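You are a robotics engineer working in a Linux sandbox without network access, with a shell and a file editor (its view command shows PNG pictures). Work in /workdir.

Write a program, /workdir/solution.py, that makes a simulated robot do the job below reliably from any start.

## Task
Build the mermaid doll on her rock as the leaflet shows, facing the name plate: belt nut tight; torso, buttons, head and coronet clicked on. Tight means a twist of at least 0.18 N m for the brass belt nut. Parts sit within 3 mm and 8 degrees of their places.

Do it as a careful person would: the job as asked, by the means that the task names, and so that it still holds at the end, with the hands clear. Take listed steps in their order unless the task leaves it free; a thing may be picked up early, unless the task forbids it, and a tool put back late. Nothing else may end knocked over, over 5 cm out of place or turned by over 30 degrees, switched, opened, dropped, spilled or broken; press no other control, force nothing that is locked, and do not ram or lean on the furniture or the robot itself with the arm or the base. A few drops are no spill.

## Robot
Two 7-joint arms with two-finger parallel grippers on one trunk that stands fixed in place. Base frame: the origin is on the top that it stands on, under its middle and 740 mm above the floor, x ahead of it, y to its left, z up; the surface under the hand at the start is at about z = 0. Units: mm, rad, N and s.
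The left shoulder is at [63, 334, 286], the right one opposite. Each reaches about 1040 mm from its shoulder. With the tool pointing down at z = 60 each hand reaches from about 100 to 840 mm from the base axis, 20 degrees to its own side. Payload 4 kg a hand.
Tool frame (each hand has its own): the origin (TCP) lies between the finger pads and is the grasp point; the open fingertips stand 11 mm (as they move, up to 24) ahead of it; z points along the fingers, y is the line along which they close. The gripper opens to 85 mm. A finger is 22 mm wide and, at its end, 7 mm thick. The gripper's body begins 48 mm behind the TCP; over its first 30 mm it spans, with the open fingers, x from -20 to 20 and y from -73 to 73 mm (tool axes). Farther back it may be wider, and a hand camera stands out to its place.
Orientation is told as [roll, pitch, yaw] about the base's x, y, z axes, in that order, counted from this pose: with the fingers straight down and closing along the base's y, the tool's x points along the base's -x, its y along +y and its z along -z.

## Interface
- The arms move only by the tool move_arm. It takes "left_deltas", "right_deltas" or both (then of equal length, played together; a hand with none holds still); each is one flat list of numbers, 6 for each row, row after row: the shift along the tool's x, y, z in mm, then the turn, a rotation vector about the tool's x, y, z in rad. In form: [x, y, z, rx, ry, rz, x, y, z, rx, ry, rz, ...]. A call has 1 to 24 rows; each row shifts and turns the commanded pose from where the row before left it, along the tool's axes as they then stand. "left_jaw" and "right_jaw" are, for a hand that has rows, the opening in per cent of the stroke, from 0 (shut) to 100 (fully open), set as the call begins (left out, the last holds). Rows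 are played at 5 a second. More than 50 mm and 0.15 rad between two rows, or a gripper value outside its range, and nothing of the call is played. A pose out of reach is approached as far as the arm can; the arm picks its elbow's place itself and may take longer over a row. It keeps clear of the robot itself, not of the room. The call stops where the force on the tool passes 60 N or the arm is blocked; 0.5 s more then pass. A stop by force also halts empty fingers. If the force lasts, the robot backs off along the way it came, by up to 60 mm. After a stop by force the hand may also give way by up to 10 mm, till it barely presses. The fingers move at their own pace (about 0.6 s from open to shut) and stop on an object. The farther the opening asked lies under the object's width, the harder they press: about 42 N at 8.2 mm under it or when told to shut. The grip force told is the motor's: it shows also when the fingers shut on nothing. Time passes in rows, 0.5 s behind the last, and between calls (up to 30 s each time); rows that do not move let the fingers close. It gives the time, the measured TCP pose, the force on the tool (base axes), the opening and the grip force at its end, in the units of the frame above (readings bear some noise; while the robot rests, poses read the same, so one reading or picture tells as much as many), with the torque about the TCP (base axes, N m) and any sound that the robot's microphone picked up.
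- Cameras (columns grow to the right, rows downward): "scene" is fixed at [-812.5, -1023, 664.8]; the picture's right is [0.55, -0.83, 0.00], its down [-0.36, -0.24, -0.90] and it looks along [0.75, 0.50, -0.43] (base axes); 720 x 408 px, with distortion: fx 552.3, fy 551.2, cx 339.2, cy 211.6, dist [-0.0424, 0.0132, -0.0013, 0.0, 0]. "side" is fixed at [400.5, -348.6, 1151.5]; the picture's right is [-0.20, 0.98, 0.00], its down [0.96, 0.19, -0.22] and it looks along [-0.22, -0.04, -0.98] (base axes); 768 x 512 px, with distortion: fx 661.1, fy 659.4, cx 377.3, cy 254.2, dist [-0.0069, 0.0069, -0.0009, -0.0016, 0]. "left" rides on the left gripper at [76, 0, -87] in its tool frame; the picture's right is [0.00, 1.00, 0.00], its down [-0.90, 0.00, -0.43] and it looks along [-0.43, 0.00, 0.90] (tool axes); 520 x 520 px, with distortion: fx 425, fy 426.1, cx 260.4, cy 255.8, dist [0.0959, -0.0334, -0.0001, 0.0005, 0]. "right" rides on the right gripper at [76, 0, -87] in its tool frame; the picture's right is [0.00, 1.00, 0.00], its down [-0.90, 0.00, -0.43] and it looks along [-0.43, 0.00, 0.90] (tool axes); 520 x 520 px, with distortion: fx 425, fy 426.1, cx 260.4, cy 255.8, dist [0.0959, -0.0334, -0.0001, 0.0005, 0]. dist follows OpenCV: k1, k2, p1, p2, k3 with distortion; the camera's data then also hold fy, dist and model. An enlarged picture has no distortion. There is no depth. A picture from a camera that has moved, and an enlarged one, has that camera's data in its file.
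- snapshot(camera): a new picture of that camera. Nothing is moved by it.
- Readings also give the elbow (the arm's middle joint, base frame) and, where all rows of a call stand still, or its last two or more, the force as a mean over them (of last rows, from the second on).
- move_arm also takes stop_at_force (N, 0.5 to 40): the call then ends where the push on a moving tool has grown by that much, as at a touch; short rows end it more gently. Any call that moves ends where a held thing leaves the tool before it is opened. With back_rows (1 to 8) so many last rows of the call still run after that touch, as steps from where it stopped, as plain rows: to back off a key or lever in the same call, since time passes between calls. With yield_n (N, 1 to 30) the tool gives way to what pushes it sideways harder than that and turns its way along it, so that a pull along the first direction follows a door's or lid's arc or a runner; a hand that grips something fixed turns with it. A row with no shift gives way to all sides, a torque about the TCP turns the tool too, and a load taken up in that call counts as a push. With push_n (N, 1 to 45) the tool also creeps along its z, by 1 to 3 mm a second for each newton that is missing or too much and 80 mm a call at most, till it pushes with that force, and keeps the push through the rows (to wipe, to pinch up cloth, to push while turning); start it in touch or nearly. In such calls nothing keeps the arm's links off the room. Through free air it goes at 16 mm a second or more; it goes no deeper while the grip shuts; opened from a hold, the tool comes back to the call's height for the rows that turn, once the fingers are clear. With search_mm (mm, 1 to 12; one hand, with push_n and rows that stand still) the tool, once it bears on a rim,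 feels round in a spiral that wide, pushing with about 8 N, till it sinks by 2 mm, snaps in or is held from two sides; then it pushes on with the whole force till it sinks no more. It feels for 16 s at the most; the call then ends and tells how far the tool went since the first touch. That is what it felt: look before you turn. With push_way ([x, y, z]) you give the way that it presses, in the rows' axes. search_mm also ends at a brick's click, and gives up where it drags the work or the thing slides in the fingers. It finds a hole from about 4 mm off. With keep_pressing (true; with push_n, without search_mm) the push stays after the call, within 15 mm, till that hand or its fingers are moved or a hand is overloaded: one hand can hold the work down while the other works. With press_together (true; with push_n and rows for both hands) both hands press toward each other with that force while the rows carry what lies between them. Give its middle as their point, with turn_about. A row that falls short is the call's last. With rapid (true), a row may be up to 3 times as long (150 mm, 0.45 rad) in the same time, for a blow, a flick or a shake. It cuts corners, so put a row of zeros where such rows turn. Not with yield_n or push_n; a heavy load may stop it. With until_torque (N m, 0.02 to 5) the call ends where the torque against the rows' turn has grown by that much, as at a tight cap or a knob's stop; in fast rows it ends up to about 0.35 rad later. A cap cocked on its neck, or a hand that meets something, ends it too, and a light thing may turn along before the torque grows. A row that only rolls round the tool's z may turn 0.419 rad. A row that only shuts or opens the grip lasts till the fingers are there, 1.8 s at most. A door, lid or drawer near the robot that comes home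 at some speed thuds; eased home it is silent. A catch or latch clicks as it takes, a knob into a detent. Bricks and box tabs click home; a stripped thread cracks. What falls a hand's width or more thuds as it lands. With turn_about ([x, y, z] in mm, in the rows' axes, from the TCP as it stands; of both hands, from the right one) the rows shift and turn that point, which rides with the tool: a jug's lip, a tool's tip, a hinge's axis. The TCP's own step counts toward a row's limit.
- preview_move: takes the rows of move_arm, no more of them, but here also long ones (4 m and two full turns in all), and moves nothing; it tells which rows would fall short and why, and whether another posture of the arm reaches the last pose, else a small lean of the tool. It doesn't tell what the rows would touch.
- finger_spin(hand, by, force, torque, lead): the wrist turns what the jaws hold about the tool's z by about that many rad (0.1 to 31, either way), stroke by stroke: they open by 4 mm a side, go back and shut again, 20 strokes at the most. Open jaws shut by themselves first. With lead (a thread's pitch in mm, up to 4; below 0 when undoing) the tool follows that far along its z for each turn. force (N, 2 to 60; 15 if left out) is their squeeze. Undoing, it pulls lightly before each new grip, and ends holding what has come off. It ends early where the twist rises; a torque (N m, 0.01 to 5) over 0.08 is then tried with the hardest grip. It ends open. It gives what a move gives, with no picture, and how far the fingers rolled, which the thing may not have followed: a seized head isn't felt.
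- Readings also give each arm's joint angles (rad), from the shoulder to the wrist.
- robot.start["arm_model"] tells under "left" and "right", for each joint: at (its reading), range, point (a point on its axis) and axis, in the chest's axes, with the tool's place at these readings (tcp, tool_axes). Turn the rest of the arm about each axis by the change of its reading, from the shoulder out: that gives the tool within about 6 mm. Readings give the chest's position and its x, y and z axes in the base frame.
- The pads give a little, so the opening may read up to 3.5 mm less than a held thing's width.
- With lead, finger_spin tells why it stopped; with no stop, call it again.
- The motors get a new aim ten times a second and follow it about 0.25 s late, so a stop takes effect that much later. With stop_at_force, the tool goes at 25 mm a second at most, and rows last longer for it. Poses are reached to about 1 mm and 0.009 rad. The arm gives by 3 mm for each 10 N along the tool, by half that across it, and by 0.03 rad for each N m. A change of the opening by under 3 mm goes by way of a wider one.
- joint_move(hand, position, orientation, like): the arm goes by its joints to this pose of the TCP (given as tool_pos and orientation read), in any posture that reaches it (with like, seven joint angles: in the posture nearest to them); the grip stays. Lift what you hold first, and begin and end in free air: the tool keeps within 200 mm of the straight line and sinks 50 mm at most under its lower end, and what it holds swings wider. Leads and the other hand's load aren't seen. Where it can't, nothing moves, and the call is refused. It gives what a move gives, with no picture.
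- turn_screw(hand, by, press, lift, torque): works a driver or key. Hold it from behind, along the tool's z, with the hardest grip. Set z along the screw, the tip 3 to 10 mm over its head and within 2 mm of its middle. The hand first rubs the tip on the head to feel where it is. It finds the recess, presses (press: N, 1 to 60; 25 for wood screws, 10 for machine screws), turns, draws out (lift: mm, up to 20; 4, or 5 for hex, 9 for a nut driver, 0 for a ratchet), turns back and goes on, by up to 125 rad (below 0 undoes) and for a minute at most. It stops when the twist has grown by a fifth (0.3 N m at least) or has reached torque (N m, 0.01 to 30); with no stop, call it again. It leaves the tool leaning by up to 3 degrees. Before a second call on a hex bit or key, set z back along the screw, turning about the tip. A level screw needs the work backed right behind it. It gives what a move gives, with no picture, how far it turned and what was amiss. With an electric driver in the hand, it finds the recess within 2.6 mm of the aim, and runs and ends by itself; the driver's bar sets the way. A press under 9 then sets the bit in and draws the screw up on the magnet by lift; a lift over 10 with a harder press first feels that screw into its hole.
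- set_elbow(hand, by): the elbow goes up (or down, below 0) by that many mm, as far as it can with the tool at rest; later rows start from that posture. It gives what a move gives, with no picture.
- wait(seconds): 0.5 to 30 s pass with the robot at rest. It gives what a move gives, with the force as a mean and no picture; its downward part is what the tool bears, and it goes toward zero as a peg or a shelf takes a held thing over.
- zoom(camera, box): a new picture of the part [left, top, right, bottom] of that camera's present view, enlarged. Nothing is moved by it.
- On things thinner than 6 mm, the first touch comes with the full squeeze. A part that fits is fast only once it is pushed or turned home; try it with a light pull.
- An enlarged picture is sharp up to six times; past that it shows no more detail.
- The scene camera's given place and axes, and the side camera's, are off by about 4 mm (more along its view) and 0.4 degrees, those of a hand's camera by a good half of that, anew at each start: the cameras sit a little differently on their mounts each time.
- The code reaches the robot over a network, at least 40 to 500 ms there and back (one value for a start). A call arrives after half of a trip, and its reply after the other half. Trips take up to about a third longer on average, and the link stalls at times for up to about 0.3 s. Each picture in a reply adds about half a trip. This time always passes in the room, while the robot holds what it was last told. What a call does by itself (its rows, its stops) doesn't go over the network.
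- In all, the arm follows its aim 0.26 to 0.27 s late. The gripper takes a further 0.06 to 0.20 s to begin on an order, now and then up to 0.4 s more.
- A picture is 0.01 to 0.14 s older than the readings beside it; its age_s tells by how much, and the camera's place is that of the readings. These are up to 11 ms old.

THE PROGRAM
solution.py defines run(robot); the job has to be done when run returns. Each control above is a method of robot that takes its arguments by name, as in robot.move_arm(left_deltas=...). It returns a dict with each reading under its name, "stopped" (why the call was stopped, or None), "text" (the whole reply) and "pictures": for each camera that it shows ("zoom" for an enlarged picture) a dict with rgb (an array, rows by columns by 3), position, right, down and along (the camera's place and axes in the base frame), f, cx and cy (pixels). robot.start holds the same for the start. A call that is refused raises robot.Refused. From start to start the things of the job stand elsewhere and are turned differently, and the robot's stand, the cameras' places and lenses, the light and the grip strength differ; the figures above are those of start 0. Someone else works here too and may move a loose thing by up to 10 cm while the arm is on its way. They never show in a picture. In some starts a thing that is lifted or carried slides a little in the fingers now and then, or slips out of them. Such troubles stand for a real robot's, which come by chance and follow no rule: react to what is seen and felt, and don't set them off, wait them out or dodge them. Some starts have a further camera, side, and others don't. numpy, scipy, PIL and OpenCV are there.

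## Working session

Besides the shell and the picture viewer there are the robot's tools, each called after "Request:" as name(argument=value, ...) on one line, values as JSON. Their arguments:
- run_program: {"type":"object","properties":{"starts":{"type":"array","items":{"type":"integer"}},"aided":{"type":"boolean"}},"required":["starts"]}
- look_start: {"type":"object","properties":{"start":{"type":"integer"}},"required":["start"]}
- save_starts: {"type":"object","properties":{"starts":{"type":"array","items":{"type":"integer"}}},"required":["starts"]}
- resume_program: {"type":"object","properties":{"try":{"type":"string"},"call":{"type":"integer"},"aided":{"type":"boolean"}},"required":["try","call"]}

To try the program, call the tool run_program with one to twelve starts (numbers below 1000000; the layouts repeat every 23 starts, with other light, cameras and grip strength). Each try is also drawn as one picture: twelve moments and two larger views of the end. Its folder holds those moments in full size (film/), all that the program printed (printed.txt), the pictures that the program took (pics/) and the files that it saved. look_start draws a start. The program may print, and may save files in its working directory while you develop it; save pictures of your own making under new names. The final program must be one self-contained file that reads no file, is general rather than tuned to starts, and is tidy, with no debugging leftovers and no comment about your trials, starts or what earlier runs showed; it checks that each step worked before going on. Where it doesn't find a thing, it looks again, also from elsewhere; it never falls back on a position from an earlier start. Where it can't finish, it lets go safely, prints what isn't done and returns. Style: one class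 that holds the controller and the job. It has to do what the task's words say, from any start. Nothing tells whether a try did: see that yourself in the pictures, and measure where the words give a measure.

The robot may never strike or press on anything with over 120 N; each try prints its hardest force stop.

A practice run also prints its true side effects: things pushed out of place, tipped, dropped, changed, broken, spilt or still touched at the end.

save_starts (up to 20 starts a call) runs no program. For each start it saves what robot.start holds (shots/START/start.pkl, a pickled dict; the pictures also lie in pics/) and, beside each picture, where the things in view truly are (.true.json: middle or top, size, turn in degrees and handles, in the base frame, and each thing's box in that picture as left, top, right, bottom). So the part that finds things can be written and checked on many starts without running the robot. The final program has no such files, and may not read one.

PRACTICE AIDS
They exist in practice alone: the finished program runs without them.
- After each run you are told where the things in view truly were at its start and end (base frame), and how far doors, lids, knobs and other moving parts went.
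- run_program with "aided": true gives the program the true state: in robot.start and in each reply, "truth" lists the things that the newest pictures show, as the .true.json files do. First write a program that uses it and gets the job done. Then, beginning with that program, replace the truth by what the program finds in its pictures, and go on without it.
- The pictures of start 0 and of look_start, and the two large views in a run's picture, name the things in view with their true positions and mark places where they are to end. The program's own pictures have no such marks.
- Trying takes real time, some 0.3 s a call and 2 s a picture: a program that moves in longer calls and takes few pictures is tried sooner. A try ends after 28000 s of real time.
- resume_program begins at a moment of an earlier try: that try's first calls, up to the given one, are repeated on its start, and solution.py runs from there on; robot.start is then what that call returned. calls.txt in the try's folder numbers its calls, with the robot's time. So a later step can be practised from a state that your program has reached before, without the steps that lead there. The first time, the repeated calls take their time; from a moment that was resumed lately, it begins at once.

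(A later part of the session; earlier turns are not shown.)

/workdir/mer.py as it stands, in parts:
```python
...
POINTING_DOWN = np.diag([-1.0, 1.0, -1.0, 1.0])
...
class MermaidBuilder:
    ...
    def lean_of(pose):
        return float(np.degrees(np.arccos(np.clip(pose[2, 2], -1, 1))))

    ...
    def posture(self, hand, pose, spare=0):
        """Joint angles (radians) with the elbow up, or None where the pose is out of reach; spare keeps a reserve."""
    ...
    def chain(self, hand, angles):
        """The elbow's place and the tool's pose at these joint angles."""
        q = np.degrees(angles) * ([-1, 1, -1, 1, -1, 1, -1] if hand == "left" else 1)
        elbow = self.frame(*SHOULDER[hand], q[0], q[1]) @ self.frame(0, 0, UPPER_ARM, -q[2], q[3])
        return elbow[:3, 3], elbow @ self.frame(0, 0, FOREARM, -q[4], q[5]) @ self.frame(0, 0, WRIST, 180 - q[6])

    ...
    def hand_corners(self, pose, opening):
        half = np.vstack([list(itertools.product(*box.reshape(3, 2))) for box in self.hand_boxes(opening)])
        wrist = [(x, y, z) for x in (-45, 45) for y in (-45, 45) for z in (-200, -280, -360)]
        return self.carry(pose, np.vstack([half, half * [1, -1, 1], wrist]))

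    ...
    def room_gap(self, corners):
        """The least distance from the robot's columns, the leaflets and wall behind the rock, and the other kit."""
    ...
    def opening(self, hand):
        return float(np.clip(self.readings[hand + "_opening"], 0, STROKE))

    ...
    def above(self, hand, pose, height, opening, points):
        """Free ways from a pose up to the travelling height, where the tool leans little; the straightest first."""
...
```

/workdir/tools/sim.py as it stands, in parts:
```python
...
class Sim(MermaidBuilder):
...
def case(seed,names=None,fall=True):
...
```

```bash
cd /workdir; sed -n 250,480p src/70_job.py
```

```text
        top = points[np.linalg.norm(points[:, :2] - seat[:2, 3], axis=1) < 60, 2].max()
        return max(top - seat[2, 3] - self.clouds[name][:, 2].min(), PARTS[name].peg) + 12

    def put(self, hand):
        """Bring the part that a hand holds down on its peg and let it go."""
        name, held, width = self.load[hand]
        part, grip, seat = PARTS[name], np.linalg.inv(held), self.seat(name)
        points, now = self.around(name, seat), np.linalg.inv(self.aim[hand])
        cost, _, spin = min((self.ending(hand, name, spin @ grip, width, seat, points, 0)
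                             + 1.2 * np.linalg.norm(self.untwist(now @ seat @ spin @ grip)[3:]), k, spin)
                            for k, spin in enumerate(self.spins(name)))
        if cost == np.inf:
            self.set_down(hand)
            raise Setback("the %s can't be fitted with this grip" % name)
        fall, tool, clear = self.fall(name, grip, width), seat @ spin @ grip, self.clear_height(name)
        self.use(hand)
        if self.lean_of(tool @ POINTING_DOWN) > 42:
            self.go_and_see(hand, self.carry(seat, UP * part.peg), 260, (0, -12, -25))
        else:
            self.travel(hand, self.shifted(tool, UP * max(self.sight_height(name, tool), clear + 3)))
        self.see_doll(hand)
        self.see_peg(hand, name)
        goal, self.clicked = self.seat(name) @ spin, False
        if self.lean_of(tool @ POINTING_DOWN) > 42:
            self.travel(hand, self.shifted(goal @ grip, UP * (clear + 20)))
        self.check(self.move(hand, self.shifted(goal @ grip, UP * clear), step=18, rest=3))
        self.see_load(hand)
        tool = self.shifted(goal, UP * (part.peg + 3)) @ np.linalg.inv(self.load[hand].pose)
        way = self.aim[hand][2, 3] - tool[2, 3]
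        self.check(self.move(hand, self.shifted(tool, UP * max(way - 4, 3)), self.shifted(tool, UP * 3), tool,
                             step=(3, 5, 1.5), stop_at_force=7, rest=3))
        if part.fixing == "thread":
            enough = 9
        elif part.peg > 20:
            enough = 4.5 + min(fall, 10)
        else:
            enough = max(part.peg - 5, 0.55 * part.peg)
        self.insert(hand, self.shifted(goal, UP * fall), part.peg - fall, enough)
        if part.fixing == "click":
            self.press(hand, name)
        self.mounted.append(name)
        self.let_go(hand, part.peg - fall + 25)

    # ------------------------------------------------------------------ checking a part and putting it right

    def inspect(self, name):
        """Measure a part on its peg: how far it stands above its seat and how far it is turned."""
        part, shape, hand = PARTS[name], self.shapes[name], self.hand
        top = int(np.clip(self.poses[name][2, 3] - self.seat(name)[2, 3], 0, part.peg))
        self.go_and_see(hand, self.middle(name, self.seat(name)), 190 + 0.6 * part.peg, (0, 15, -12, -25))
        self.see_doll(hand, name)
        seat = self.seat(name)
        view = self.close_up(hand, np.vstack([self.carry(self.shifted(seat, UP * height), self.clouds[name])
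                                              for height in (0, top)]), 10)
        others, spread = self.company(view, name), (0.5, 0.5, 3, 1.5, 1.5, 8 * bool(part.period))
        low = self.frame(*seat[:3, 3], self.yaw_of(self.poses[name]))
        match = self.fit([view], shape, low, spread, 4, others)
        if match.score < 1.6 * SEEN:
            turns = (0, -14, 14, -28, 28, -42, 42) if part.period else (0,)
            starts = [self.shifted(self.turned(low, turn), UP * height)
                      for height in range(0, top + 12, 6) for turn in turns[:3 if height else None]]
            other = self.best(self.fit([view], shape, start, spread, 4, others) for start in starts)
            match = other if other.score > match.score + 0.03 else match
        self.poses[name] = match.pose
        if match.score < STILL_SEEN:
            self.lose(name)
            raise Setback("the %s is not on its peg" % name)
        height = match.pose[2, 3] - seat[2, 3]
        if height < SEATED:
            self.poses[name] = self.fit([view], shape, self.frame(*seat[:3, 3], self.yaw_of(match.pose)),
                                        (0.4, 0.4, 0, 0, 0, spread[5]), 2, others).pose
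        if name == "head":
            self.poses[name] = self.faced(view, self.poses[name], 24, self.poses[name])
        return height, self.wrap(self.yaw_of(self.poses[name]) - self.yaw_of(seat), part.period) if part.period else 0

    def poke(self, name, *wishes, **options):
        """The hand, made ready, and the tool's pose for touching a part with the fingertips."""
        choice = (self.choose_poke(name, *wishes, **options)
                  or self.choose_poke(name, *wishes, **options, spare=0))
        if choice is None:
            raise Setback("the fingertips can't get at the %s" % name)
        self.use(choice.hand)
        return choice.hand, choice.grip

    def push_down(self, name):
        """Push a part home with a fingertip on either side of its peg."""
        part, cloud, seat = PARTS[name], self.clouds[name], self.seat(name)
        opening = 0 if part.fixing else 21 if name == "necklace" else 13
        out = np.hypot(cloud[:, 0], cloud[:, 1])
        top = cloud[(out >= opening / 2) & (out < opening / 2 + 9), 2].max()
        high = self.frame(*seat[:2, 3], self.poses[name][2, 3], self.yaw_of(self.poses[name]))
        low = self.shifted(high, UP * (seat[2, 3] - high[2, 3]))
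        hand, tip = self.poke(name, (0, 0, top), opening, [high, low])
        over = self.shifted(low @ tip, UP * (max(part.peg, cloud[:, 2].max()) - top + 25))
        self.travel(hand, over, opening)
        self.clicked = False
        self.move(hand, self.shifted(high @ tip, UP * 6), self.shifted(low @ tip, UP * 6),
                  self.shifted(low @ tip, UP * -4), step=(5, 3, 1.5), stop_at_force=8)
        if part.fixing == "click":
            self.press(hand, name)
        self.rise(hand, 10, step=5)
        self.check(self.move(hand, over, step=20))

    def turn_part(self, name, turn):
        """Grip a part on its peg and turn it, as far as it goes easily."""
        choice = self.choose(name, self.poses[name])
        if choice is None:
            raise Setback("there is no free grip on the %s" % name)
        hand, goal = choice.hand, self.turned(self.poses[name], turn)
        self.grasp(name, choice, 4)
        grip = np.linalg.inv(self.load[hand].pose)
        pose = self.aim[hand] @ self.load[hand].pose
        turn = self.wrap(self.yaw_of(goal) - self.yaw_of(pose))
        arc = [self.turned(pose, step) @ grip for step in np.linspace(0, turn, 5 + int(abs(turn) / 3))[1:]]
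        self.move(hand, *arc, until_torque=0.15, rest=2)
        self.mounted.append(name)
        self.let_go(hand, PARTS[name].peg + 25)

    def turn_fin(self, turn):
        """Nudge the fin round the rod by this turn, with shut fingers between its lobes."""
        pose, seat = self.poses["fin"], self.seat("fin")
        hand, tip = self.poke("fin", (0, -66, 3), 0, [pose, seat], clear=2.5)
        for slack in np.sign(turn) * np.arange(0, 25, 0.5):
            x, y, z = self.carry(np.linalg.inv(self.frame(yaw=slack) @ tip), self.clouds["fin"]).T
            if ((np.abs(x) < 11.3) & (np.abs(y) < 7.3) & (z < self.fingertip(0))).any():
                break
        self.travel(hand, self.shifted(pose @ tip, UP * 45), 0)
        self.check(self.move(hand, pose @ tip, step=4, stop_at_force=6, rest=1))
        arc = [self.turned(pose, step) @ tip for step in np.linspace(0, turn + slack, 6)[1:]]
        self.move(hand, *arc, step=1.5, stop_at_force=6, rest=2)
        self.poses["fin"] = self.turned(pose, turn)
        self.check(self.move(hand, seat @ tip, self.shifted(seat @ tip, UP * 45), step=(3, 10)))

    def tighten(self):
        """Spin the nut down its thread until the twist rises."""
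        seat = self.seat("nut")
        hand, tip = self.poke("nut", (0, 0, 5), PARTS["nut"].grips[0].width + 8, [seat], tilts=(0,))
        self.travel(hand, self.shifted(seat @ tip, UP * 50), PARTS["nut"].grips[0].width + 8)
        for _ in range(4):
            self.check(self.move(hand, seat @ tip, step=4, stop_at_force=7, rest=2))
            reply = self.call("finger_spin", hand=hand, by=20, force=20, torque=NUT_TORQUE, lead=1)
            self.aim[hand] = self.tool(hand)
            tip = self.turned(tip, self.yaw_of(self.aim[hand] @ np.linalg.inv(seat @ tip)))
            if "twist" in (reply["stopped"] or ""):
                self.fast.add("nut")
                break
        self.check(self.rise(hand, 50, step=10))

    def add(self, name):
        """Take a part, fit it, check it and put right what is amiss."""
        part = PARTS[name]
        self.fitted.discard(name)
        if "rock" not in self.poses:
            self.search("rock")
        for mending in range(6):
            if name not in self.mounted:
                if not self.load[self.hand]:
                    self.take(name)
                self.put(self.hand)
            height, turn = self.inspect(name)
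            if part.fixing == "thread" and height < 10 and (name not in self.fast or height > SEATED):
                self.tighten()
            elif height > SEATED or part.fixing and name not in self.fast and mending < 2:
                self.push_down(name)
            elif abs(turn) < (7 if mending > 2 else 3.5 if name == "fin" else 4.5):
                self.fitted.add(name)
                return
            elif name == "fin":
                self.turn_fin(-turn)
            else:
                self.turn_part(name, -turn)
        raise Setback("the %s does not sit right" % name)

    # ------------------------------------------------------------------ the job

    def note_fall(self, hand):
        """Note where a part that has left the fingers may be: on its peg, or somewhere under the hand."""
        name, held, _ = self.load[hand]
        pose, self.load[hand] = self.tool(hand) @ held, None
        if PARTS[name].host in self.poses and np.linalg.norm((pose - self.seat(name))[:2, 3]) < 6:
            self.poses[name] = pose
            self.mounted.append(name)
        else:
            self.missing[name] = pose
        if self.room is not None and np.linalg.norm((pose - self.room)[:2, 3]) < 200:
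            self.struck |= self.fitted & set(FREE_TO_TURN) - ({"fin"} if "nut" in self.fast else set())

    def recover(self):
        """After a setback, note a part that has left the fingers and draw the hand up into free air."""
        hand = self.hand
        if self.has_slipped(hand):
            self.note_fall(hand)
        if not self.load[hand]:
            self.jaws(hand, self.opening(hand) + 9)
        here = self.aim[hand] = self.tool(hand)
        if here[2, 3] < 80 or not self.is_free(hand, [here], self.opening(hand), self.obstacles(), 25):
            self.rise(hand, 60, step=5, stop_at_force=15, rest=2)

    def attempt(self, step, *arguments):
        """Try a step several times; returns whether it was done."""
        for _ in range(10):
            try:
                step(*arguments)
                return True
            except (Setback, self.robot.Refused) as setback:
                print("Setback: %s." % setback)
                self.recover()
        return False

    def finish(self):
        """Set down what is still held and fold both arms away."""
        if self.load[self.hand]:
            self.set_down(self.hand)
        for hand in sorted(HANDS, key=lambda hand: hand != self.hand):
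            self.park(hand)

    def build(self):
        if self.attempt(self.survey):
            for name in PARTS:
                if not self.attempt(self.add, name):
                    break
                while self.struck:
                    self.attempt(self.add, self.struck.pop())
        self.attempt(self.finish)
        left = [name for name in PARTS if name not in self.fitted]
        print("Not done: %s." % ", ".join(left) if left else "The mermaid is built.")


def run(robot):
    MermaidBuilder(robot).build()
```

```bash
cd /workdir; cat src/10_geometry.py | sed -n 1,119p; sed -n 30,105p src/25_look.py
```

```text
    # ------------------------------------------------------------------ geometry

    @staticmethod
    def frame(x=0.0, y=0.0, z=0.0, yaw=0.0, pitch=0.0, roll=0.0):
        """A 4 x 4 pose from a place (mm) and turns (degrees)."""
        (ca, cb, cc), (sa, sb, sc) = (of(np.radians([yaw, pitch, roll])) for of in (np.cos, np.sin))
        return np.array([[ca * cb, ca * sb * sc - sa * cc, ca * sb * cc + sa * sc, x],
                         [sa * cb, sa * sb * sc + ca * cc, sa * sb * cc - ca * sc, y],
                         [-sb, cb * sc, cb * cc, z], [0, 0, 0, 1]])

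    @staticmethod
    def twist(step):
        """A 4 x 4 pose from a shift and a rotation vector."""
        pose = np.eye(4)
        pose[:3, :3] = Rotation.from_rotvec(step[3:]).as_matrix()
        pose[:3, 3] = step[:3]
        return pose

    @staticmethod
    def untwist(pose):
        return np.r_[pose[:3, 3], Rotation.from_matrix(pose[:3, :3]).as_rotvec()]

    @staticmethod
    def carry(pose, points):
        return np.asarray(points, float) @ pose[:3, :3].T + pose[:3, 3]

    @staticmethod
    def shifted(pose, by):
        pose = pose.copy()
        pose[:3, 3] += by
        return pose

    @staticmethod
    def yaw_of(pose):
        return float(np.degrees(np.arctan2(pose[1, 0] - pose[0, 1], pose[0, 0] + pose[1, 1])))

    @staticmethod
    def lean_of(pose):
        return float(np.degrees(np.arccos(np.clip(pose[2, 2], -1, 1))))

    @staticmethod
    def wrap(angle, period=360.0):
        return (angle + period / 2) % period - period / 2

    @classmethod
    def solid(cls, kind, *size):
        """The corner points of the convex pieces that one entry of a shape stands for."""
        if kind == "lathe":
            x, y, depth, profile = size
            radius, height = np.reshape(profile, (-1, 2)).T
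            turn = np.linspace(0, 2 * np.pi, 40 if radius.max() > 6 else 16, endpoint=False)
            return [np.stack([x + np.outer(radius, np.cos(turn)), y + depth * np.outer(radius, np.sin(turn)),
                              np.outer(height, turn * 0 + 1)], -1).reshape(-1, 3)]
        if kind == "skirt":
            hems, pieces = np.reshape(size[1], (-1, 3)), []
            for ribs in np.linspace(hems[:-1], hems[1:], 4, axis=1):
                pieces.append(np.vstack([cls.carry(cls.frame(yaw=turn), [
                    (out, 0, z) for out, z in np.reshape([*size[0], radius, hem, radius - 4, hem], (-1, 2))])
                    for turn, radius, hem in ribs]))
            return pieces
        if kind == "box":
            return [np.array(list(itertools.product(size[0:2], size[2:4], size[4:6])), float)]
        if kind == "prism":
            rim = np.reshape(size[2], (-1, 2))
            return [np.vstack([np.c_[rim, np.full(len(rim), z)] for z in size[:2]])]
        if kind == "egg":
            return [cls.carry(cls.frame(*size[:3], size[6]), BALL * size[3:6])]
        if kind == "tube":
            balls = [node[:3] + BALL[::3] * node[3] for node in np.reshape(size[0], (-1, 4))]
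            return [np.vstack(pair) for pair in zip(balls, balls[1:])] or balls
        if kind == "blades":
            turn = np.linspace(0, 2 * np.pi, 12, endpoint=False)
            rings = np.array([[np.c_[out * np.cos(way) + a * np.cos(turn), out * np.sin(way) + b * np.sin(turn),
                                     foot + share / 100 * length + 0 * turn]
                               for share, out, a, b in np.reshape(size[1], (-1, 4))]
                              for way, foot, length in np.reshape(size[0], (-1, 3)) * [np.pi / 180, 1, 1]])
            return list(np.concatenate([rings[:, :-1], rings[:, 1:]], 2).reshape(-1, 24, 3))
        if kind == "round":
            count = size[0]
            return [cls.carry(cls.frame(yaw=360 * k / count), piece)
                    for k in range(count) for piece in cls.solid(*size[1:])]
        sides = {"mirror": (1, -1), "flip": (-1,)}[kind]
        return [piece * [side, 1, 1] for side in sides for piece in cls.solid(*size)]

    @classmethod
    def shape(cls, entries):
        """Convex pieces with their colours, bounding planes and bounding spheres."""
        pieces = []
        for colour, *entry in entries:
            for points in cls.solid(*entry):
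                middle = (points.min(0) + points.max(0)) / 2
                pieces.append(dict(colour=colour, points=points, middle=middle,
                                   radius=np.linalg.norm(points - middle, axis=1).max(),
                                   planes=np.unique(ConvexHull(points).equations.round(4), axis=0)))
        return pieces

    @staticmethod
    def cloud(pieces):
        """Points about 3 mm apart on a shape's surface, and sparser on broad pieces."""
        found = []
        for piece in pieces:
            points = piece["points"]
            pitch = 3.0 if np.median(np.ptp(points, axis=0)) < 80 else 8.0
            corners = points[ConvexHull(points).simplices]
            count = int(np.ceil(np.linalg.norm(corners - np.roll(corners, 1, 1), axis=-1).max() / pitch))
            shares = np.array([(a, b, count - a - b) for a in range(count + 1) for b in range(count + 1 - a)]) / count
            dense = np.vstack([points, np.einsum("sk,tkd->tsd", shares, corners).reshape(-1, 3)])
            found.append(dense[np.unique(np.round(dense / pitch), axis=0, return_index=True)[1]])
        return np.vstack(found)


    def merged(self, origin, poses):
        """One shape, in the frame of origin, from things at these poses."""
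        pieces = []
        for name, pose in poses.items():
            local = np.linalg.inv(origin) @ pose
            pieces += [dict(piece, points=self.carry(local, piece["points"]), middle=self.carry(local, piece["middle"]),
                            planes=piece["planes"] @ np.linalg.inv(local)) for piece in self.shapes[name]]
        return pieces
                              for box in self.hand_boxes(self.opening(hand))[:4] for side in (1, -1)])
        pose = pose @ self.mount[hand]
        return dict(rgb=(rgb / self.white[hand]).astype(np.float32), f=picture["f"], centre=centre, pose=pose,
                    inverse=np.linalg.inv(pose), tool=tool, side=hand, hand=[(fingers, tool)], blurred={})

    def snapshot(self, hand):
        return self.make_view(hand, self.call("snapshot", camera=hand)["pictures"][hand])

    def close_up(self, hand, points, margin):
        """An enlarged picture of these points with a margin (mm) round them."""
        lens = self.robot.start["pictures"][hand]
        seen = self.carry(np.linalg.inv(self.tool(hand) @ CAMERA @ self.mount[hand]), points)
        depth = np.maximum(seen[:, 2:], 60)
        flat = seen[:, :2] / depth
        flat *= 1 + lens["dist"][0] * np.minimum((flat ** 2).sum(1, keepdims=True), 0.5)
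        pixels, rim = flat * lens["f"] + [lens["cx"], lens["cy"]], margin * lens["f"] / depth
        low, high = np.clip([(pixels - rim).min(0), (pixels + rim).max(0)], 0, PICTURE)
        half = np.clip((high - low).max() / 2, PICTURE / 12, PICTURE / 2 - 1)
        middle = np.clip((low + high) / 2, half + 0.5, PICTURE - half - 0.5)
        box = np.r_[middle - half, middle + half].tolist()
        return self.make_view(hand, self.call("zoom", camera=hand, box=box)["pictures"]["zoom"])

    def viewpoints(self, hand, point, distance, tilts):
        """Free poses of a hand that show a point from this distance: what each costs, its tilt and the pose."""
        points, found = self.obstacles(), []
        for tilt, heading in itertools.product(tilts, range(0, 360, 20)):
            pose = self.frame(yaw=heading, pitch=-tilt) @ POINTING_DOWN
            pose = self.shifted(pose, point - self.carry(pose @ CAMERA, [0, -0.08 * distance, distance]))
            if self.gap(hand, pose, STROKE, points, 1) > 20 and not self.failures(hand, pose):
                found.append((self.strain(hand, pose), tilt, pose))
        return found

    def is_hidden(self, point, eye, without):
        """Whether a known thing lies between an eye and a point."""
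        way, points = (eye - point) / np.linalg.norm(eye - point), self.obstacles(without) - point
        along = points @ way
        return ((along > 20) & (np.linalg.norm(points - along[:, None] * way, axis=1) < 12)).any()

    def go_and_see(self, hand, point, distance, tilts, name=None):
        """Bring a hand to the handiest pose that shows a point; with a name, the way to that part should be open."""
        now, found = np.linalg.inv(self.aim[hand]), []
        for k, (cost, tilt, pose) in enumerate(self.viewpoints(hand, point, distance, tilts)):
            cost += 0.2 * abs(tilt - tilts[0]) + 3 * np.linalg.norm(self.untwist(now @ pose)[3:])
            found.append((cost + 15 * bool(name and self.is_hidden(point, (pose @ CAMERA)[:3, 3], name)), k, pose))
        if not found:
            raise Setback("the %s hand has no view of that place" % hand)
        self.use(hand)
        self.travel(hand, min(found)[2], None if self.load[hand] else STROKE)

    def company(self, view, *without):
        """The shapes and poses of the known things in a view."""
        poses, load, found = dict(self.poses), self.load[view["side"]], []
        if load:
            poses[load.name] = view["tool"] @ load.pose
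        for name, pose in poses.items():
            pixels = self.project(view, self.carry(pose, self.clouds[name]))
            if name not in without and (pixels.max(0) > -20).all() and (pixels.min(0) < PICTURE + 20).all():
                found.append((self.shapes[name], pose))
        return found

    def middle(self, name, pose):
        return self.carry(pose, (self.clouds[name].min(0) + self.clouds[name].max(0)) / 2)

    def turned(self, pose, turn):
        """A pose turned about the vertical through its origin."""
        return self.shifted(self.frame(yaw=turn) @ self.shifted(pose, -pose[:3, 3]), pose[:3, 3])

    def upright(self, pose):
        return self.frame(*pose[:3, 3], self.yaw_of(pose))

    def is_tipped(self, pose):
        return self.lean_of(pose) > TIPPED

    @staticmethod
    def best(matches):
        return max(matches, key=lambda match: match.score)
```

```bash
cd /workdir; cat tools/sim.py; cat tools/rests.py; cat tools/devrun.py
```

```text
"""Kinematic stand-in for the robot with perfect sight: tests the planning of falls. usage: sim.py SEED0 SEED1 [part words]"""
import os; os.environ['OMP_NUM_THREADS']=os.environ['OPENBLAS_NUM_THREADS']='1'
import sys; sys.path.insert(0,'/workdir'); sys.path.insert(0,'/workdir/tools')
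from layouts import *
import mer,time,traceback
np.set_printoptions(precision=0,suppress=True,linewidth=200)
G=MermaidBuilder(Fake); HULL={}
def com(name):
    per=0 if name=='head' else PARTS[name].period; return G.clouds[name].mean(0)*[bool(per),bool(per),1]
def settle(name,P):
    if name not in HULL:
        pts=np.vstack([p['points'] for p in G.shapes[name] if p['colour'] not in FACE]); HULL[name]=pts[ConvexHull(pts).vertices]-com(name)
    H=HULL[name]; R=P[:3,:3].copy(); c=G.carry(P,com(name))
    for step in (4,1,0.25):
        D=np.array([Rotation.from_rotvec(np.radians(step)*G.frame(yaw=h)[:3,0]).as_matrix() for h in range(0,360,15)])
        for _ in range(200):
            h=-((D@R)[:,2]@H.T).min(1)
            if h.min()>=-(H@R[2]).min()-1e-4*step: break
            R=D[h.argmin()]@R
    Q=np.eye(4); Q[:3,:3]=R; Q[:3,3]=np.r_[c[:2],-(H@R[2]).min()]-R@com(name)
    return G.frame(*Q[:2,3],0,G.yaw_of(Q)) if G.lean_of(Q)<3 and name not in HANGING else Q
class Robot:
    class Refused(Exception): pass
    def __init__(s,true):
        s.true=true; s.held=None; s.target=None; s.open=dict.fromkeys(HANDS,85.); s.flags=[]; s.q={}; s.cmd={}; s.skip=set(); s.t=0
        for h in HANDS:
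            side=1 if h=='left' else -1
            s.cmd[h]=G.frame(*SHOULDER[h][:2],430,side*105)@G.frame(270,yaw=180)@POINTING_DOWN; s.q[h]=G.posture(h,s.cmd[h])
        s.start=s.read()
    def read(s):
        r=dict(stopped=None,time=s.t,text='')
        for h in HANDS:
            r.update({h+'_tool_pos':s.cmd[h][:3,3],h+'_orientation':Rotation.from_matrix((s.cmd[h]@POINTING_DOWN)[:3,:3]).as_euler('xyz'),h+'_opening':s.open[h],h+'_wrist_force':[0,0,0],h+'_joint angles':s.q[h]})
        return r
    def flag(s,t,v=0):
        who=[f.name for f in traceback.extract_stack(limit=9) if f.name in dir(MermaidBuilder) and f.name not in('call','move','rise','check','jaws')][-2:]
        k=t+'@'+'>'.join(who)
        if not any(f.startswith(k) for f in s.flags): s.flags.append(k+':%.0f'%v)
    def check(s,h,T):
        for n,P in s.true.items():
            if s.held and n==s.held[1] or np.linalg.norm(P[:2,3]-T[:2,3])>480: continue
            pts=G.carry(P,G.clouds[n]); g=G.hand_gap(T,s.open[h],pts)
            if g<-2.5 and n not in s.skip: s.flag('HIT '+n,g)
            if s.held and s.held[0]==h:
                L=G.carry(T@s.held[2],G.clouds[s.held[1]])
                if np.linalg.norm(L.mean(0)-s.m.seat(s.held[1])[:3,3]+0,axis=0)>0 and np.linalg.norm((T@s.held[2]-s.m.seat(s.held[1]))[:2,3])>4 and np.linalg.norm((T@s.held[2]-s.origin)[:3,3])>6 and (pts.max(0)>L.min(0)).all() and (pts.min(0)<L.max(0)).all():
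                    loc=G.carry(np.linalg.inv(P),L); d=min((loc@p['planes'][:,:3].T+p['planes'][:,3]).max(1).min() for p in G.shapes[n] if not(p['colour']=='post' and s.held[1] in HANGING))
                    if d<-1.5: s.flag('LOADHIT '+n,d)
        C=G.hand_corners(T,s.open[h]); G.room=s.m.room
        if G.room_gap(C)<-2: s.flag('ROOM',G.room_gap(C))
        if C[:,2].min()<-2.5: s.flag('TABLE',C[:,2].min())
    def move_arm(s,**a):
        h='left' if 'left_deltas' in a else 'right'; rows=np.reshape(a[h+'_deltas'],(-1,6))
        assert 1<=len(rows)<=24 and np.linalg.norm(rows[:,:3],axis=1).max()<=50 and np.linalg.norm(rows[:,3:],axis=1).max()<=0.15
        if h+'_jaw' in a:
            o=a[h+'_jaw']*0.85
            if s.held and s.held[0]==h:
                if o>s.open[h]+2: s.release(); s.open[h]=o
            elif s.target and o<s.target[1] and np.linalg.norm(G.carry(s.true[s.target[0]],G.clouds[s.target[0]])-s.cmd[h][:3,3],axis=1).min()<45:
                n=s.target[0]; s.held=(h,n,np.linalg.inv(s.cmd[h])@s.true[n]); s.open[h]=s.target[1]; s.origin=s.true[n]
            else: s.open[h]=o
        gone=0
        for row in rows:
            k=max(1,int((np.linalg.norm(row[:3])+300*np.linalg.norm(row[3:]))/14))
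            for i in range(k):
                gone+=np.linalg.norm(row[:3])/k+300*np.linalg.norm(row[3:])/k
                if gone>5: gone=0; s.check(h,s.cmd[h]@G.twist(row*(i+1)/k))
            s.cmd[h]=s.cmd[h]@G.twist(row); q=G.posture(h,s.cmd[h]); s.t+=0.2
            if q is None: s.flag('UNREACH')
            else: s.q[h]=q
        s.check(h,s.cmd[h]); s.t+=1
        return s.read()
    def release(s):
        h,n,P=s.held; P=s.cmd[h]@P; s.held=None; seat=s.m.seat(n); s.skip={n}
        if np.linalg.norm((P-seat)[:2,3])<3 and G.lean_of(P)<3: s.true[n]=G.frame(*seat[:3,3],G.yaw_of(P))
        else: s.true[n]=settle(n,P)
    def joint_move(s,hand,position,orientation,like):
        a,b=s.cmd[hand][:3,3],np.array(position); far=0
        for q in np.linspace(s.q[hand],like,14):
            T=G.chain(hand,q)[1]; s.check(hand,T); u=np.clip((T[:3,3]-a)@(b-a)/((b-a)@(b-a)+1e-9),0,1); far=max(far,np.linalg.norm(T[:3,3]-a-u*(b-a)))
        if far>200: s.flag('wide',far)
        s.q[hand]=np.array(like); s.cmd[hand]=G.twist(np.r_[position,Rotation.from_euler('xyz',orientation).as_rotvec()])@POINTING_DOWN; s.t+=6
        return s.read()
    def finger_spin(s,**a): return dict(s.read(),stopped='twist')
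class Sim(MermaidBuilder):
    def __init__(s,robot):
        s.robot=robot; s.__dict__.update({k:v for k,v in MermaidBuilder.__dict__.items() if 0}); sh,cl=MermaidBuilder.shape,MermaidBuilder.cloud
        s.shape=lambda e:next((G.shapes[n] for n,x in SHAPES.items() if x is e),None) or sh(e); s.cloud=lambda p:next(G.clouds[n] for n in G.shapes if G.shapes[n] is p)
        s.toppling=lambda n:G.rest_leans[n]
        super().__init__(robot); robot.m=s; s.steps=[]; mer.print=lambda t:s.steps.append('!'+t[9:50])
    def snapshot(s,hand):
        C=s.aim[hand]@CAMERA; s.white[hand]=np.ones(3); s.steps.append('.')
        return s.make_view(hand,dict(rgb=np.ones((520,520,3),np.uint8),cx=260,cy=256,f=425,position=C[:3,3],right=C[:3,0],down=C[:3,1],along=C[:3,2]))
    def recognise(s,hand,view,name):
        P=s.robot.true[name]; pts=s.carry(P,s.clouds[name][::7]); px=s.project(view,pts)
        shown=((px>0)&(px<PICTURE)).all(1)&(s.first_hits(view,px,view['hand'])[1]<0)
        taken=s.first_hits(view,s.project(view,s.middle(name,P)[None]),s.company(view,'rock','tray'))[1][0]>=0
        if shown.mean()>0.8 and not taken:
            s.go_and_see(hand,s.middle(name,P),230,(15,0,28,-12),name); s.poses[name]=P; s.robot.skip=set(); s.steps.append('<%.0f>'%s.lean_of(P))
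    def examine(s,hand,name,guess,doubt,turns): return Match(s.robot.true[name],0.8,None),dict(tool=s.aim[hand])
    def see_load(s,hand,free=False): return dict(tool=s.aim[hand])
    def see_doll(s,*a): pass
    def see_peg(s,*a): pass
    def press(s,hand,name): s.fast.add(name)
    def inspect(s,name):
        s.go_and_see(s.hand,s.middle(name,s.seat(name)),190+0.6*PARTS[name].peg,(0,15,-12,-25)); s.poses[name]=s.robot.true[name]; s.robot.skip=set(); return 0,0
    def grasp(s,name,c,*a):
        s.robot.target=(name,c.width); s.steps.append('%s%s%.0f/%.0f'%('' if name==s.name else name[:4]+':',c.hand[0].upper(),np.degrees(np.arcsin(-(s.poses[name]@c.grip)[2,0]))+0.01,c.cost))
        s.robot.skip={name}
        try: super().grasp(name,c,*a)
        finally: s.robot.target=None
    def set_down(s,hand): super().set_down(hand); s.steps.append('set')
    def slide(s,name):
        r=super().slide(name); s.steps+=['slid']*r; return r
    def put(s,hand): super().put(hand); s.steps.append('put%.0f'%s.lean_of(s.aim[hand]@POINTING_DOWN))
    def tighten(s): s.robot.skip={'nut'}; super().tighten()
    def rake(s,name):
        s.robot.skip={name}; P=s.poses[name]; r=super().rake(name)
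        if r:
            Q=settle(name,s.shifted(P,(s.missing[name]-P)[:3,3]*1.6)); s.robot.true[name]=s.shifted(Q,UP*s.level(s.middle(name,Q))); s.steps.append('RAKE')
        return r
    def recover(s):
        s.lives-=1
        if s.lives<0: raise TimeoutError
        super().recover()
LAY={}
def case(seed,names=None,fall=True):
    rng=np.random.default_rng(seed); s=int(rng.integers(23)); order=list(PARTS); name=order[seed%20] if not names else names[seed%len(names)]
    if s not in LAY: LAY[s]=full_layout(G,s)
    R=Robot(None); M=Sim(R); M.poses=dict(LAY[s]); M.room=M.poses['rock']; M.name=name; M.lives=3
    if name not in M.poses: return
    for n in order[:order.index(name)]: M.poses[n]=M.seat(n); M.mounted.append(n); M.fitted.add(n); M.taken.add(n)
    a,b=M.poses[name][:3,3],M.seat(name)[:3,3]; M.hand='right' if M.room[1,3]<0 else 'left'; R.true=dict(M.poses); where=''
    if fall:
        M.taken.add(name); M.lose(name); pts=M.obstacles(); rolls=PARTS[name].period in (0,30,45) or name=='head'
        while True:
            u=rng.uniform(0,1.05); p=a+(b-a)*u; M.missing[name]=M.frame(*p[:2],200); Q=np.eye(4); Q[:3,:3]=Rotation.random(random_state=rng).as_matrix(); Q=settle(name,Q)
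            way=rng.normal(size=2)*(25+u*(110 if rolls and M.is_tipped(Q) and M.lean_of(Q)<150 else 35)); n=int(np.linalg.norm(way))+1; last=None
            for q in np.linspace(p[:2],p[:2]+way,n+1):
                P=M.shifted(Q,np.r_[q-M.carry(Q,com(name))[:2],0]); lev=M.level(np.r_[q,0]); P[2,3]+=lev
                if M.clearance(name,P,pts)>1.5: last=P; where={0:'table',8:'tray',28:'rock'}[lev]
                elif last is not None and lev>=M.level(M.middle(name,last)): break
            if last is not None:
                x,y,_=M.carry(np.linalg.inv(M.room),last[:3,3])
                if x<500 and y>-370: break
        R.true[name]=last; where+=' gap %.0f at %s'%(M.clearance(name,last,pts),M.carry(np.linalg.inv(M.room),last[:3,3])[:2])
    t=time.time()
    try: ok=M.attempt(M.add,name)
    except TimeoutError: ok=False
    except Exception: ok=False; M.steps.append(traceback.format_exc()[-600:])
    print('%s %d L%d %s %s | %s | %s %.0fs'%('ok  ' if ok else 'FAIL',seed,s,name[:9],where,' '.join(M.steps),' '.join(R.flags),time.time()-t),flush=True)
    return M
if __name__=='__main__':
    a=sys.argv[1:]; fall=os.environ.get('FALL','1')=='1'
    for seed in (range(int(a[0]),int(a[1])) if ',' not in a[0] else map(int,a[0].strip(',').split(','))):
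        case(seed,[n for n in PARTS if any(w in n for w in a[2:])],fall)
"""Every likely rest of a part, in the open."""
from sim import *
def basins(name,n=120):
    rng=np.random.default_rng(0); B=[]
    for _ in range(n):
        Q=np.eye(4); Q[:3,:3]=Rotation.random(random_state=rng).as_matrix(); Q=settle(name,Q)
        spins=G.spins(name)
        for b in B:
            if max((b[1]@t)[2,:3]@Q[2,:3] for t in spins)>0.97: b[0]+=1; break
        else: B.append([1,Q])
    return sorted(([100*c//n,Q] for c,Q in B),key=lambda b:-b[0])
def trial(name,Q,s=1,at=(-230,-40),yaw=0,lives=1):
    order=list(PARTS)
    if s not in LAY: LAY[s]=full_layout(G,s)
    R=Robot(None); M=Sim(R); M.poses={k:v for k,v in LAY[s].items() if k in ON_TRAY or k in('rock','tray')}; M.room=M.poses['rock']; M.name=name; M.lives=lives
    for n in order[:order.index(name)]: M.poses[n]=M.seat(n); M.mounted.append(n); M.fitted.add(n); M.taken.add(n)
    M.taken.add(name); M.poses[name]=M.frame(*M.carry(M.room,[*at,0]),yaw)@M.shifted(Q,-Q[:3,3]*[1,1,0]); R.true=dict(M.poses); M.hand='right' if M.room[1,3]<0 else 'left'
    M.rake=lambda n:M.steps.append('NOGRIP')
    t=time.time()
    try: M.add(name); ok=True
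    except Setback as e: ok=False; M.steps.append(str(e)[:30])
    return M,'%s %s | %s %.0fs'%('ok  ' if ok else 'FAIL',' '.join(x for x in M.steps if x!='.'),' '.join(f for f in R.flags if 'wide' not in f),time.time()-t)
if __name__=='__main__':
    for name in [n for n in PARTS if any(w in n for w in sys.argv[2:])]:
        for share,Q in basins(name):
            if share<2 or G.lean_of(Q)<1: continue
            print(name[:9],'%d%% lean %.0f up'%(share,G.lean_of(Q)),Q[2,:3]*10,trial(name,Q,int(sys.argv[1]),yaw=37*share)[1][:230],flush=True)
"""Development wrapper: logs to log.txt, keeps pictures and states."""
import os; os.environ['OMP_NUM_THREADS']=os.environ['OPENBLAS_NUM_THREADS']='1'
import sys; sys.path.insert(0,'/workdir'); sys.path.insert(0,'/workdir/tools')
import shutil,time,pickle,traceback,re,inspect
shutil.copy('/workdir/mer.py','mer_used.py'); sys.path.insert(0,os.getcwd())
from mer_used import *
import mer_used
cv2.setNumThreads(1)
np.set_printoptions(precision=1,suppress=True,linewidth=200)
STATE=('poses','load','missing','taken','fitted','struck','raked','blanks','mounted','fast','room','aim','hand','mount','white','failed')
class Dev(MermaidBuilder):
    def __init__(s,robot):
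        if 'left_tool_pos' not in robot.start: robot.start.update(robot.wait(seconds=0.5))
        if not all(h in robot.start.get('pictures',{}) for h in HANDS): robot.start['pictures']={h:robot.snapshot(camera=h)['pictures'][h] for h in HANDS}
        super().__init__(robot); s.n=0; s.k=0; s.t0=time.time(); s.f=open('log.txt','w'); os.makedirs('v',exist_ok=True); s.tag='survey'; s.truth={}
        mer_used.print=lambda *a:(s.log(*a),print(*a) if not str(a[0]).startswith('Setback') else None)
    def log(s,*a): print('[%d %.0fs]'%(s.n,s.readings.get('time',0)),*a,file=s.f,flush=True)
    def call(s,control,**a):
        r=super().call(control,**a); s.n+=1; who=[f.function for f in inspect.stack(0)[1:5] if f.function not in('move','rise','call','check','jaws')][:1]
        for t in r.get('truth') or []: s.truth[t['name']]=t
        if control not in('zoom','snapshot'):
            ex={k:v for k,v in r.items() if v is not None and not k.startswith(('left_','right_','chest','stopped','left joints','right joints')) and k not in('text','time','pictures','truth','stops so far')}
            st=(r.get('stopped') or '').replace('the force on the tool changed by as much as was asked','FORCE').split('; the commanded')[0]
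            if st or ex or control=='finger_spin': s.log('  ',who,control,st[:160],ex or '','F',s.force(s.hand),'w %.1f z %.1f'%(s.opening(s.hand),s.tool(s.hand)[2,3]))
        return r
    def make_view(s,hand,picture):
        v=super().make_view(hand,picture); s.k+=1; v['k']=s.k
        d=dict(picture); d['rgb']=cv2.imencode('.jpg',picture['rgb'],[1,95])[1]
        pickle.dump(dict(hand=hand,picture=d,opening=s.opening(hand),tag=s.tag,state={k:getattr(s,k) for k in STATE}|{'load':{h:l and tuple(l) for h,l in s.load.items()}},truth=s.readings.get('truth')),open('v/%03d.pkl'%s.k,'wb'))
        return v
    def fit(s,*a,**k):
        m=super().fit(*a,**k); s.last=m; s.scores=getattr(s,'scores',[])[-5:]+[m.score]; return m
    def d(s,a,b): 
        t=s.untwist(np.linalg.inv(s.upright(a))@b)-s.untwist(np.linalg.inv(s.upright(a))@a); return str(t*[1,1,1,57.3,57.3,57.3])
    def examine(s,hand,name,guess,doubt,turns):
        m,v=super().examine(hand,name,guess,doubt,turns); s.log(' examine #%d'%s.k,hand[0],name,'%.2f'%m.score,m.pose[:3,3],'%.0f'%s.yaw_of(m.pose),'d',s.d(guess,m.pose)); return m,v
    def recognise(s,hand,view,name):
        super().recognise(hand,view,name)
        if name in('rock','tray'): s.log(' recognise',name,name in s.poses,np.array(getattr(s,'scores',[]))*100)
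    def calibrate(s,hand):
        super().calibrate(hand); s.log(' calibrate',hand,'%.2f'%s.last.score,s.untwist(s.mount[hand])*[1,1,1,1e3,1e3,1e3],s.poses['rock'][:2,3],'%.1f'%s.yaw_of(s.poses['rock']))
    def grasp(s,name,c,*a):
        s.log(' grasp',name,c.hand,'cost %.0f tilt %.0f w %d lean %.0f'%(c.cost,np.degrees(np.arcsin(-((s.poses[name]@c.grip)[2,0]))),c.width,s.lean_of(s.poses[name])),*a); super().grasp(name,c,*a)
    def set_down(s,hand):
        n=s.load[hand].name; s.log(' SET_DOWN',n); super().set_down(hand); P=s.poses.get(n,s.missing[n]); s.log(' set',P[:3,3],'lean %.0f'%s.lean_of(P),n in s.poses)
    def slide(s,name):
        r=super().slide(name); s.log(' SLIDE',name,r); return r
    def turn_part(s,name,t): s.log(' TURN_PART',name,'%.1f'%t); super().turn_part(name,t)
    def recognise_lying(s,hand,view,name):
        t=time.process_time(); k=view['k']; super().recognise_lying(hand,view,name); P=s.poses.get(name)
        s.log(' LYING #%d-%d'%(k,s.k),name,'none' if P is None else '%s lean %.0f'%(s.middle(name,P),s.lean_of(P)),np.array(s.scores)*100,'cpu %.0f'%(time.process_time()-t),s.told(name))
    def told(s,name):
        from layouts import NAMES
        return [(t['centre'],t['yaw'],t.get('size')) for k,t in s.truth.items() if NAMES.get(k,k)==name]
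    def jaws(s,hand,o):
        z=s.aim[hand][2,3]; super().jaws(hand,o); s.log(' jaws %.0f: w %.1f grip %.0f dz %.1f'%(o,s.opening(hand),s.readings[hand+'_grasp_force'],s.tool(hand)[2,3]-z),s.force(hand))
    def travel(s,hand,goal,opening=None):
        super().travel(hand,goal,opening)
        if not s.is_upright(hand): s.log(' NOT UPRIGHT',hand,np.array(s.readings[hand+'_joint angles']),s.posture(hand,s.tool(hand)))
    def arrive(s,hand,goal,reply):
        try: super().arrive(hand,goal,reply)
        except Setback: s.log(' short',goal[:3,3],s.tool(hand)[:3,3],np.array(s.readings[hand+'_joint angles']),s.posture(hand,goal),reply['text'][:300]); raise
    def see_load(s,hand,free=False):
        a=s.load[hand].pose; v=super().see_load(hand,free); b=s.load[hand].pose; T=v['tool']@b; n=s.load[hand].name
        e=np.r_[(b-a)[:3,3],np.degrees(s.untwist(b@np.linalg.inv(a))[3:])]
        rel=(T[:3,3]-s.seat(n)[:3,3]) if PARTS[n].host in s.poses and not free else ''
        s.log(' load #%d'%s.k,'%.2f/%.2f'%tuple(s.scores[-2:]),e,'w %.1f'%s.opening(hand),'to seat',rel); return v
    def see_doll(s,hand,*w):
        a=s.poses['rock']
        try: super().see_doll(hand,*w)
        finally: s.log(' doll #%d %.2f'%(s.k,s.last.score),s.d(a,s.last.pose))
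    def see_peg(s,hand,name):
        h=PARTS[name].host; a=s.poses[h]; super().see_peg(hand,name); s.log(' peg #%d'%s.k,np.array(s.scores[-2:])*100,s.d(a,s.poses[h]))
    def lower(s,hand,goal,peg):
        r=super().lower(hand,goal,peg); s.log(' lower left %.1f of %d'%(r,peg),'F',s.force(hand)); return r
    def press(s,hand,name):
        z=s.tool(hand)[2,3]; super().press(hand,name); s.log(' press',name in s.fast,'dz %.1f'%(s.tool(hand)[2,3]-z))
    def push_down(s,name): s.log(' PUSH_DOWN',name); super().push_down(name)
    def turn_fin(s,t): s.log(' TURN_FIN %.1f'%t); super().turn_fin(t)
    def rake(s,name):
        r=super().rake(name); s.log(' RAKE',name,r); return r
    def poke(s,*a,**k):
        h,t=super().poke(*a,**k); s.log(' poke',h,'tilt %.0f'%np.degrees(np.arcsin(-t[2,0]))); return h,t
    def inspect(s,name):
        try: r=super().inspect(name)
        except Setback: s.log(' inspect #%d'%s.k,np.array(s.scores)*100); raise
        s.log(' INSPECT #%d'%s.k,name,'%.2f'%max(s.scores[-1:]),'height %.1f lean %.1f turn %.1f'%(r[0],s.lean_of(s.poses[name]),r[1]),'xy',(s.poses[name]-s.seat(name))[:2,3]); return r
    def add(s,name):
        s.tag=name; s.save(name); s.log('==',name,'real %.0f cpu %.0f'%(time.time()-s.t0,time.process_time())); super().add(name)
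    def save(s,tag):
        pickle.dump(({k:getattr(s,k) for k in STATE}|{'load':{h:l and tuple(l) for h,l in s.load.items()}},s.n),open('state_%s_%d.pkl'%(tag.replace(' ','_'),s.n),'wb'))
    def restore(s,path):
        st,s.n=pickle.load(open(path,'rb')); s.__dict__.update(st); s.load={h:l and Load(*l) for h,l in s.load.items()}
        if 'mounted' not in st:
            s.mounted=list(s.fitted)
            for n in s.fitted[4:]: s.poses[n]=s.seat(n)
    cap=3; tmax=1e9
    def survey(s):
        if not s.fitted: super().survey()
    def attempt(s,step,*a):
        return super().attempt(step,*a)
    def recover(s,*a):
        super().recover(*a); s.cap-=1
        if s.cap<0: raise Quit()
    def search(s,*names):
        s.log(' search',names); t=s.tmax; s.tmax=min(t,s.readings['time']+200)
        try: super().search(*names)
        finally: s.tmax=t
    def snapshot(s,hand):
        if s.readings['time']>s.tmax: raise Quit()
        return super().snapshot(hand)
class Quit(Exception): pass
def go(robot,cls=Dev,cap=3,state=None):
    s=cls(robot); s.cap=cap
    try:
        if state: s.restore(state)
        s.build()
    except Quit: s.log('QUIT'); print('quit at',s.tag)
    except Exception: s.log(traceback.format_exc()); print(traceback.format_exc()[-400:])
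    s.log('END real %.0f cpu %.0f'%(time.time()-s.t0,time.process_time()))

class Lenient(Dev):
    """Goes on after failures and takes side pictures of the upper parts."""
    def build(s):
        if not s.fitted: s.attempt(s.survey)
        for name in PARTS:
            if name in s.fitted: continue
            s.inspections=0
            for k in range(3):
                try: s.add(name); break
                except Setback as e:
                    s.log('Setback:',e); MermaidBuilder.recover(s)
                    if 'ENOUGH' in str(e): break
            if s.load[s.hand]:
                s.log('GIVE UP holding',name)
                try: s.park(s.hand)
                except Setback: pass
                s.jaws(s.hand,85); s.load[s.hand]=None
            if name not in s.fitted:
                print('FAILED',name); s.fitted.add(name)
                if name in ('torso','head','nut') and name not in s.mounted:
                    s.poses[name]=s.seat(name); s.mounted.append(name)
            if name in ('left button','head','coronet') and s.extra: s.pictures()
        for h in HANDS: s.attempt(s.park,h)
    extra=True
    def pictures(s):
        top=s.carry(s.poses['rock'],[0,0,225]); V=[p for c,t,p in s.viewpoints(s.hand,top,230,(15,30)) if c<6]
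        if not V: return
        ang=np.array([s.posture(s.hand,p)[6] for p in V])
        for a in np.linspace(ang.min(),ang.max(),3):
            try: s.travel(s.hand,V[np.abs(ang-a).argmin()],85); s.close_up(s.hand,top[None],70); s.log(' side #%d'%s.k)
            except Setback as e: s.log('side',e)
    def inspect(s,name):
        s.inspections+=1
        if s.inspections>3: raise Setback('ENOUGH')
        return super().inspect(name)
    def search(s,*names):
        s.log(' search',names); s.until=s.readings['time']+(200 if s.tag=='survey' else 45); MermaidBuilder.search(s,*names)
    def snapshot(s,hand):
        if s.readings['time']>s.until: raise Setback('search time')
        return MermaidBuilder.snapshot(s,hand)
```

```bash
cd /workdir; cat > tools/dbg_route.py <<'E'
from sim import *
old=Sim.route
def route(s,hand,goal,opening,points):
    try: return old(s,hand,goal,opening,points)
    except Setback:
        start=s.aim[hand]; print(hand,'start',start[:3,3],s.lean_of(start@POINTING_DOWN),np.degrees(s.posture(hand,start)),'goal',goal[:3,3],s.lean_of(goal@POINTING_DOWN),np.degrees(s.posture(hand,goal)))
        height=max(points[:,2].max()+95,290)
        for lev in (height,height+70):
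            R=list(itertools.islice(s.above(hand,start,lev,s.opening(hand),points),3)); F=list(itertools.islice(s.above(hand,goal,lev,opening,points),6))
            print(lev,len(R),len(F))
            for r in R[:1]:
                for f in F[:1]:
                    print([ (s.chain(hand,q)[1][:3,3], round(s.room_gap(s.hand_corners(s.chain(hand,q)[1],opening)))) for q in np.linspace(s.posture(hand,r[-1]),s.posture(hand,f[-1]),8)])
        s.lives=-1
        raise
Sim.route=route
for seed in (0,6,12): case(seed)
E
cd /workdir && timeout 500 python3 tools/dbg_route.py 2>&1 | cut -c1-420
```

```text
ok   0 L19 urchin table gap 2 at [-240.  170.] | . <87> fril:L0/2 slid L-15/10 set . <0> R12/16 put12 | wide@travel>swing:232 9s
right start [275. 364. 121.] 63.0 [ 50.  71.   0.  49. -66.  76. 117.] goal [ -10. -591.  430.] 0.0 [-105.   -6.    0.   89.    0.   96.    0.]
290 3 6
[(array([275., 364., 290.]), 106), (array([513., 179., 331.]), 20), (array([633., -76., 367.]), -69), (array([ 624., -337.,  396.]), -89), (array([ 507., -544.,  418.]), -11), (array([ 325., -658.,  431.]), 154), (array([ 137., -667.,  435.]), 298), (array([ -10., -591.,  430.]), 219)]
360 3 6
[(array([205., 364., 360.]), 37), (array([458., 199., 387.]), 80), (array([598., -46., 409.]), -28), (array([ 607., -307.,  426.]), -64), (array([ 502., -520.,  437.]), -2), (array([ 328., -643.,  442.]), 155), (array([ 140., -661.,  439.]), 298), (array([ -10., -591.,  430.]), 219)]
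right start [275. 364. 121.] 63.0 [ 50.  71.   0.  49. -66.  76. 117.] goal [ -10. -591.  430.] 0.0 [-105.   -6.    0.   89.    0.   96.    0.]
290 3 6
[(array([275., 364., 290.]), 106), (array([513., 179., 331.]), 20), (array([633., -76., 367.]), -69), (array([ 624., -337.,  396.]), -89), (array([ 507., -544.,  418.]), -11), (array([ 325., -658.,  431.]), 154), (array([ 137., -667.,  435.]), 298), (array([ -10., -591.,  430.]), 219)]
360 3 6
[(array([205., 364., 360.]), 37), (array([458., 199., 387.]), 80), (array([598., -46., 409.]), -28), (array([ 607., -307.,  426.]), -64), (array([ 502., -520.,  437.]), -2), (array([ 328., -643.,  442.]), 155), (array([ 140., -661.,  439.]), 298), (array([ -10., -591.,  430.]), 219)]
ok   6 L10 blue tail table gap 2 at [-137.   97.] | . <180> R-42/22 set . <71> R-30/17 set . . <0> R-12/12 put12 | wide@travel>swing:203 19s
ok   12 L14 right arm tray gap 2 at [137.  75.] | . <60> L0/10 set . <60> L0/13 set . <60> L-42/57 put18 | wide@travel>swing:365 44s
```

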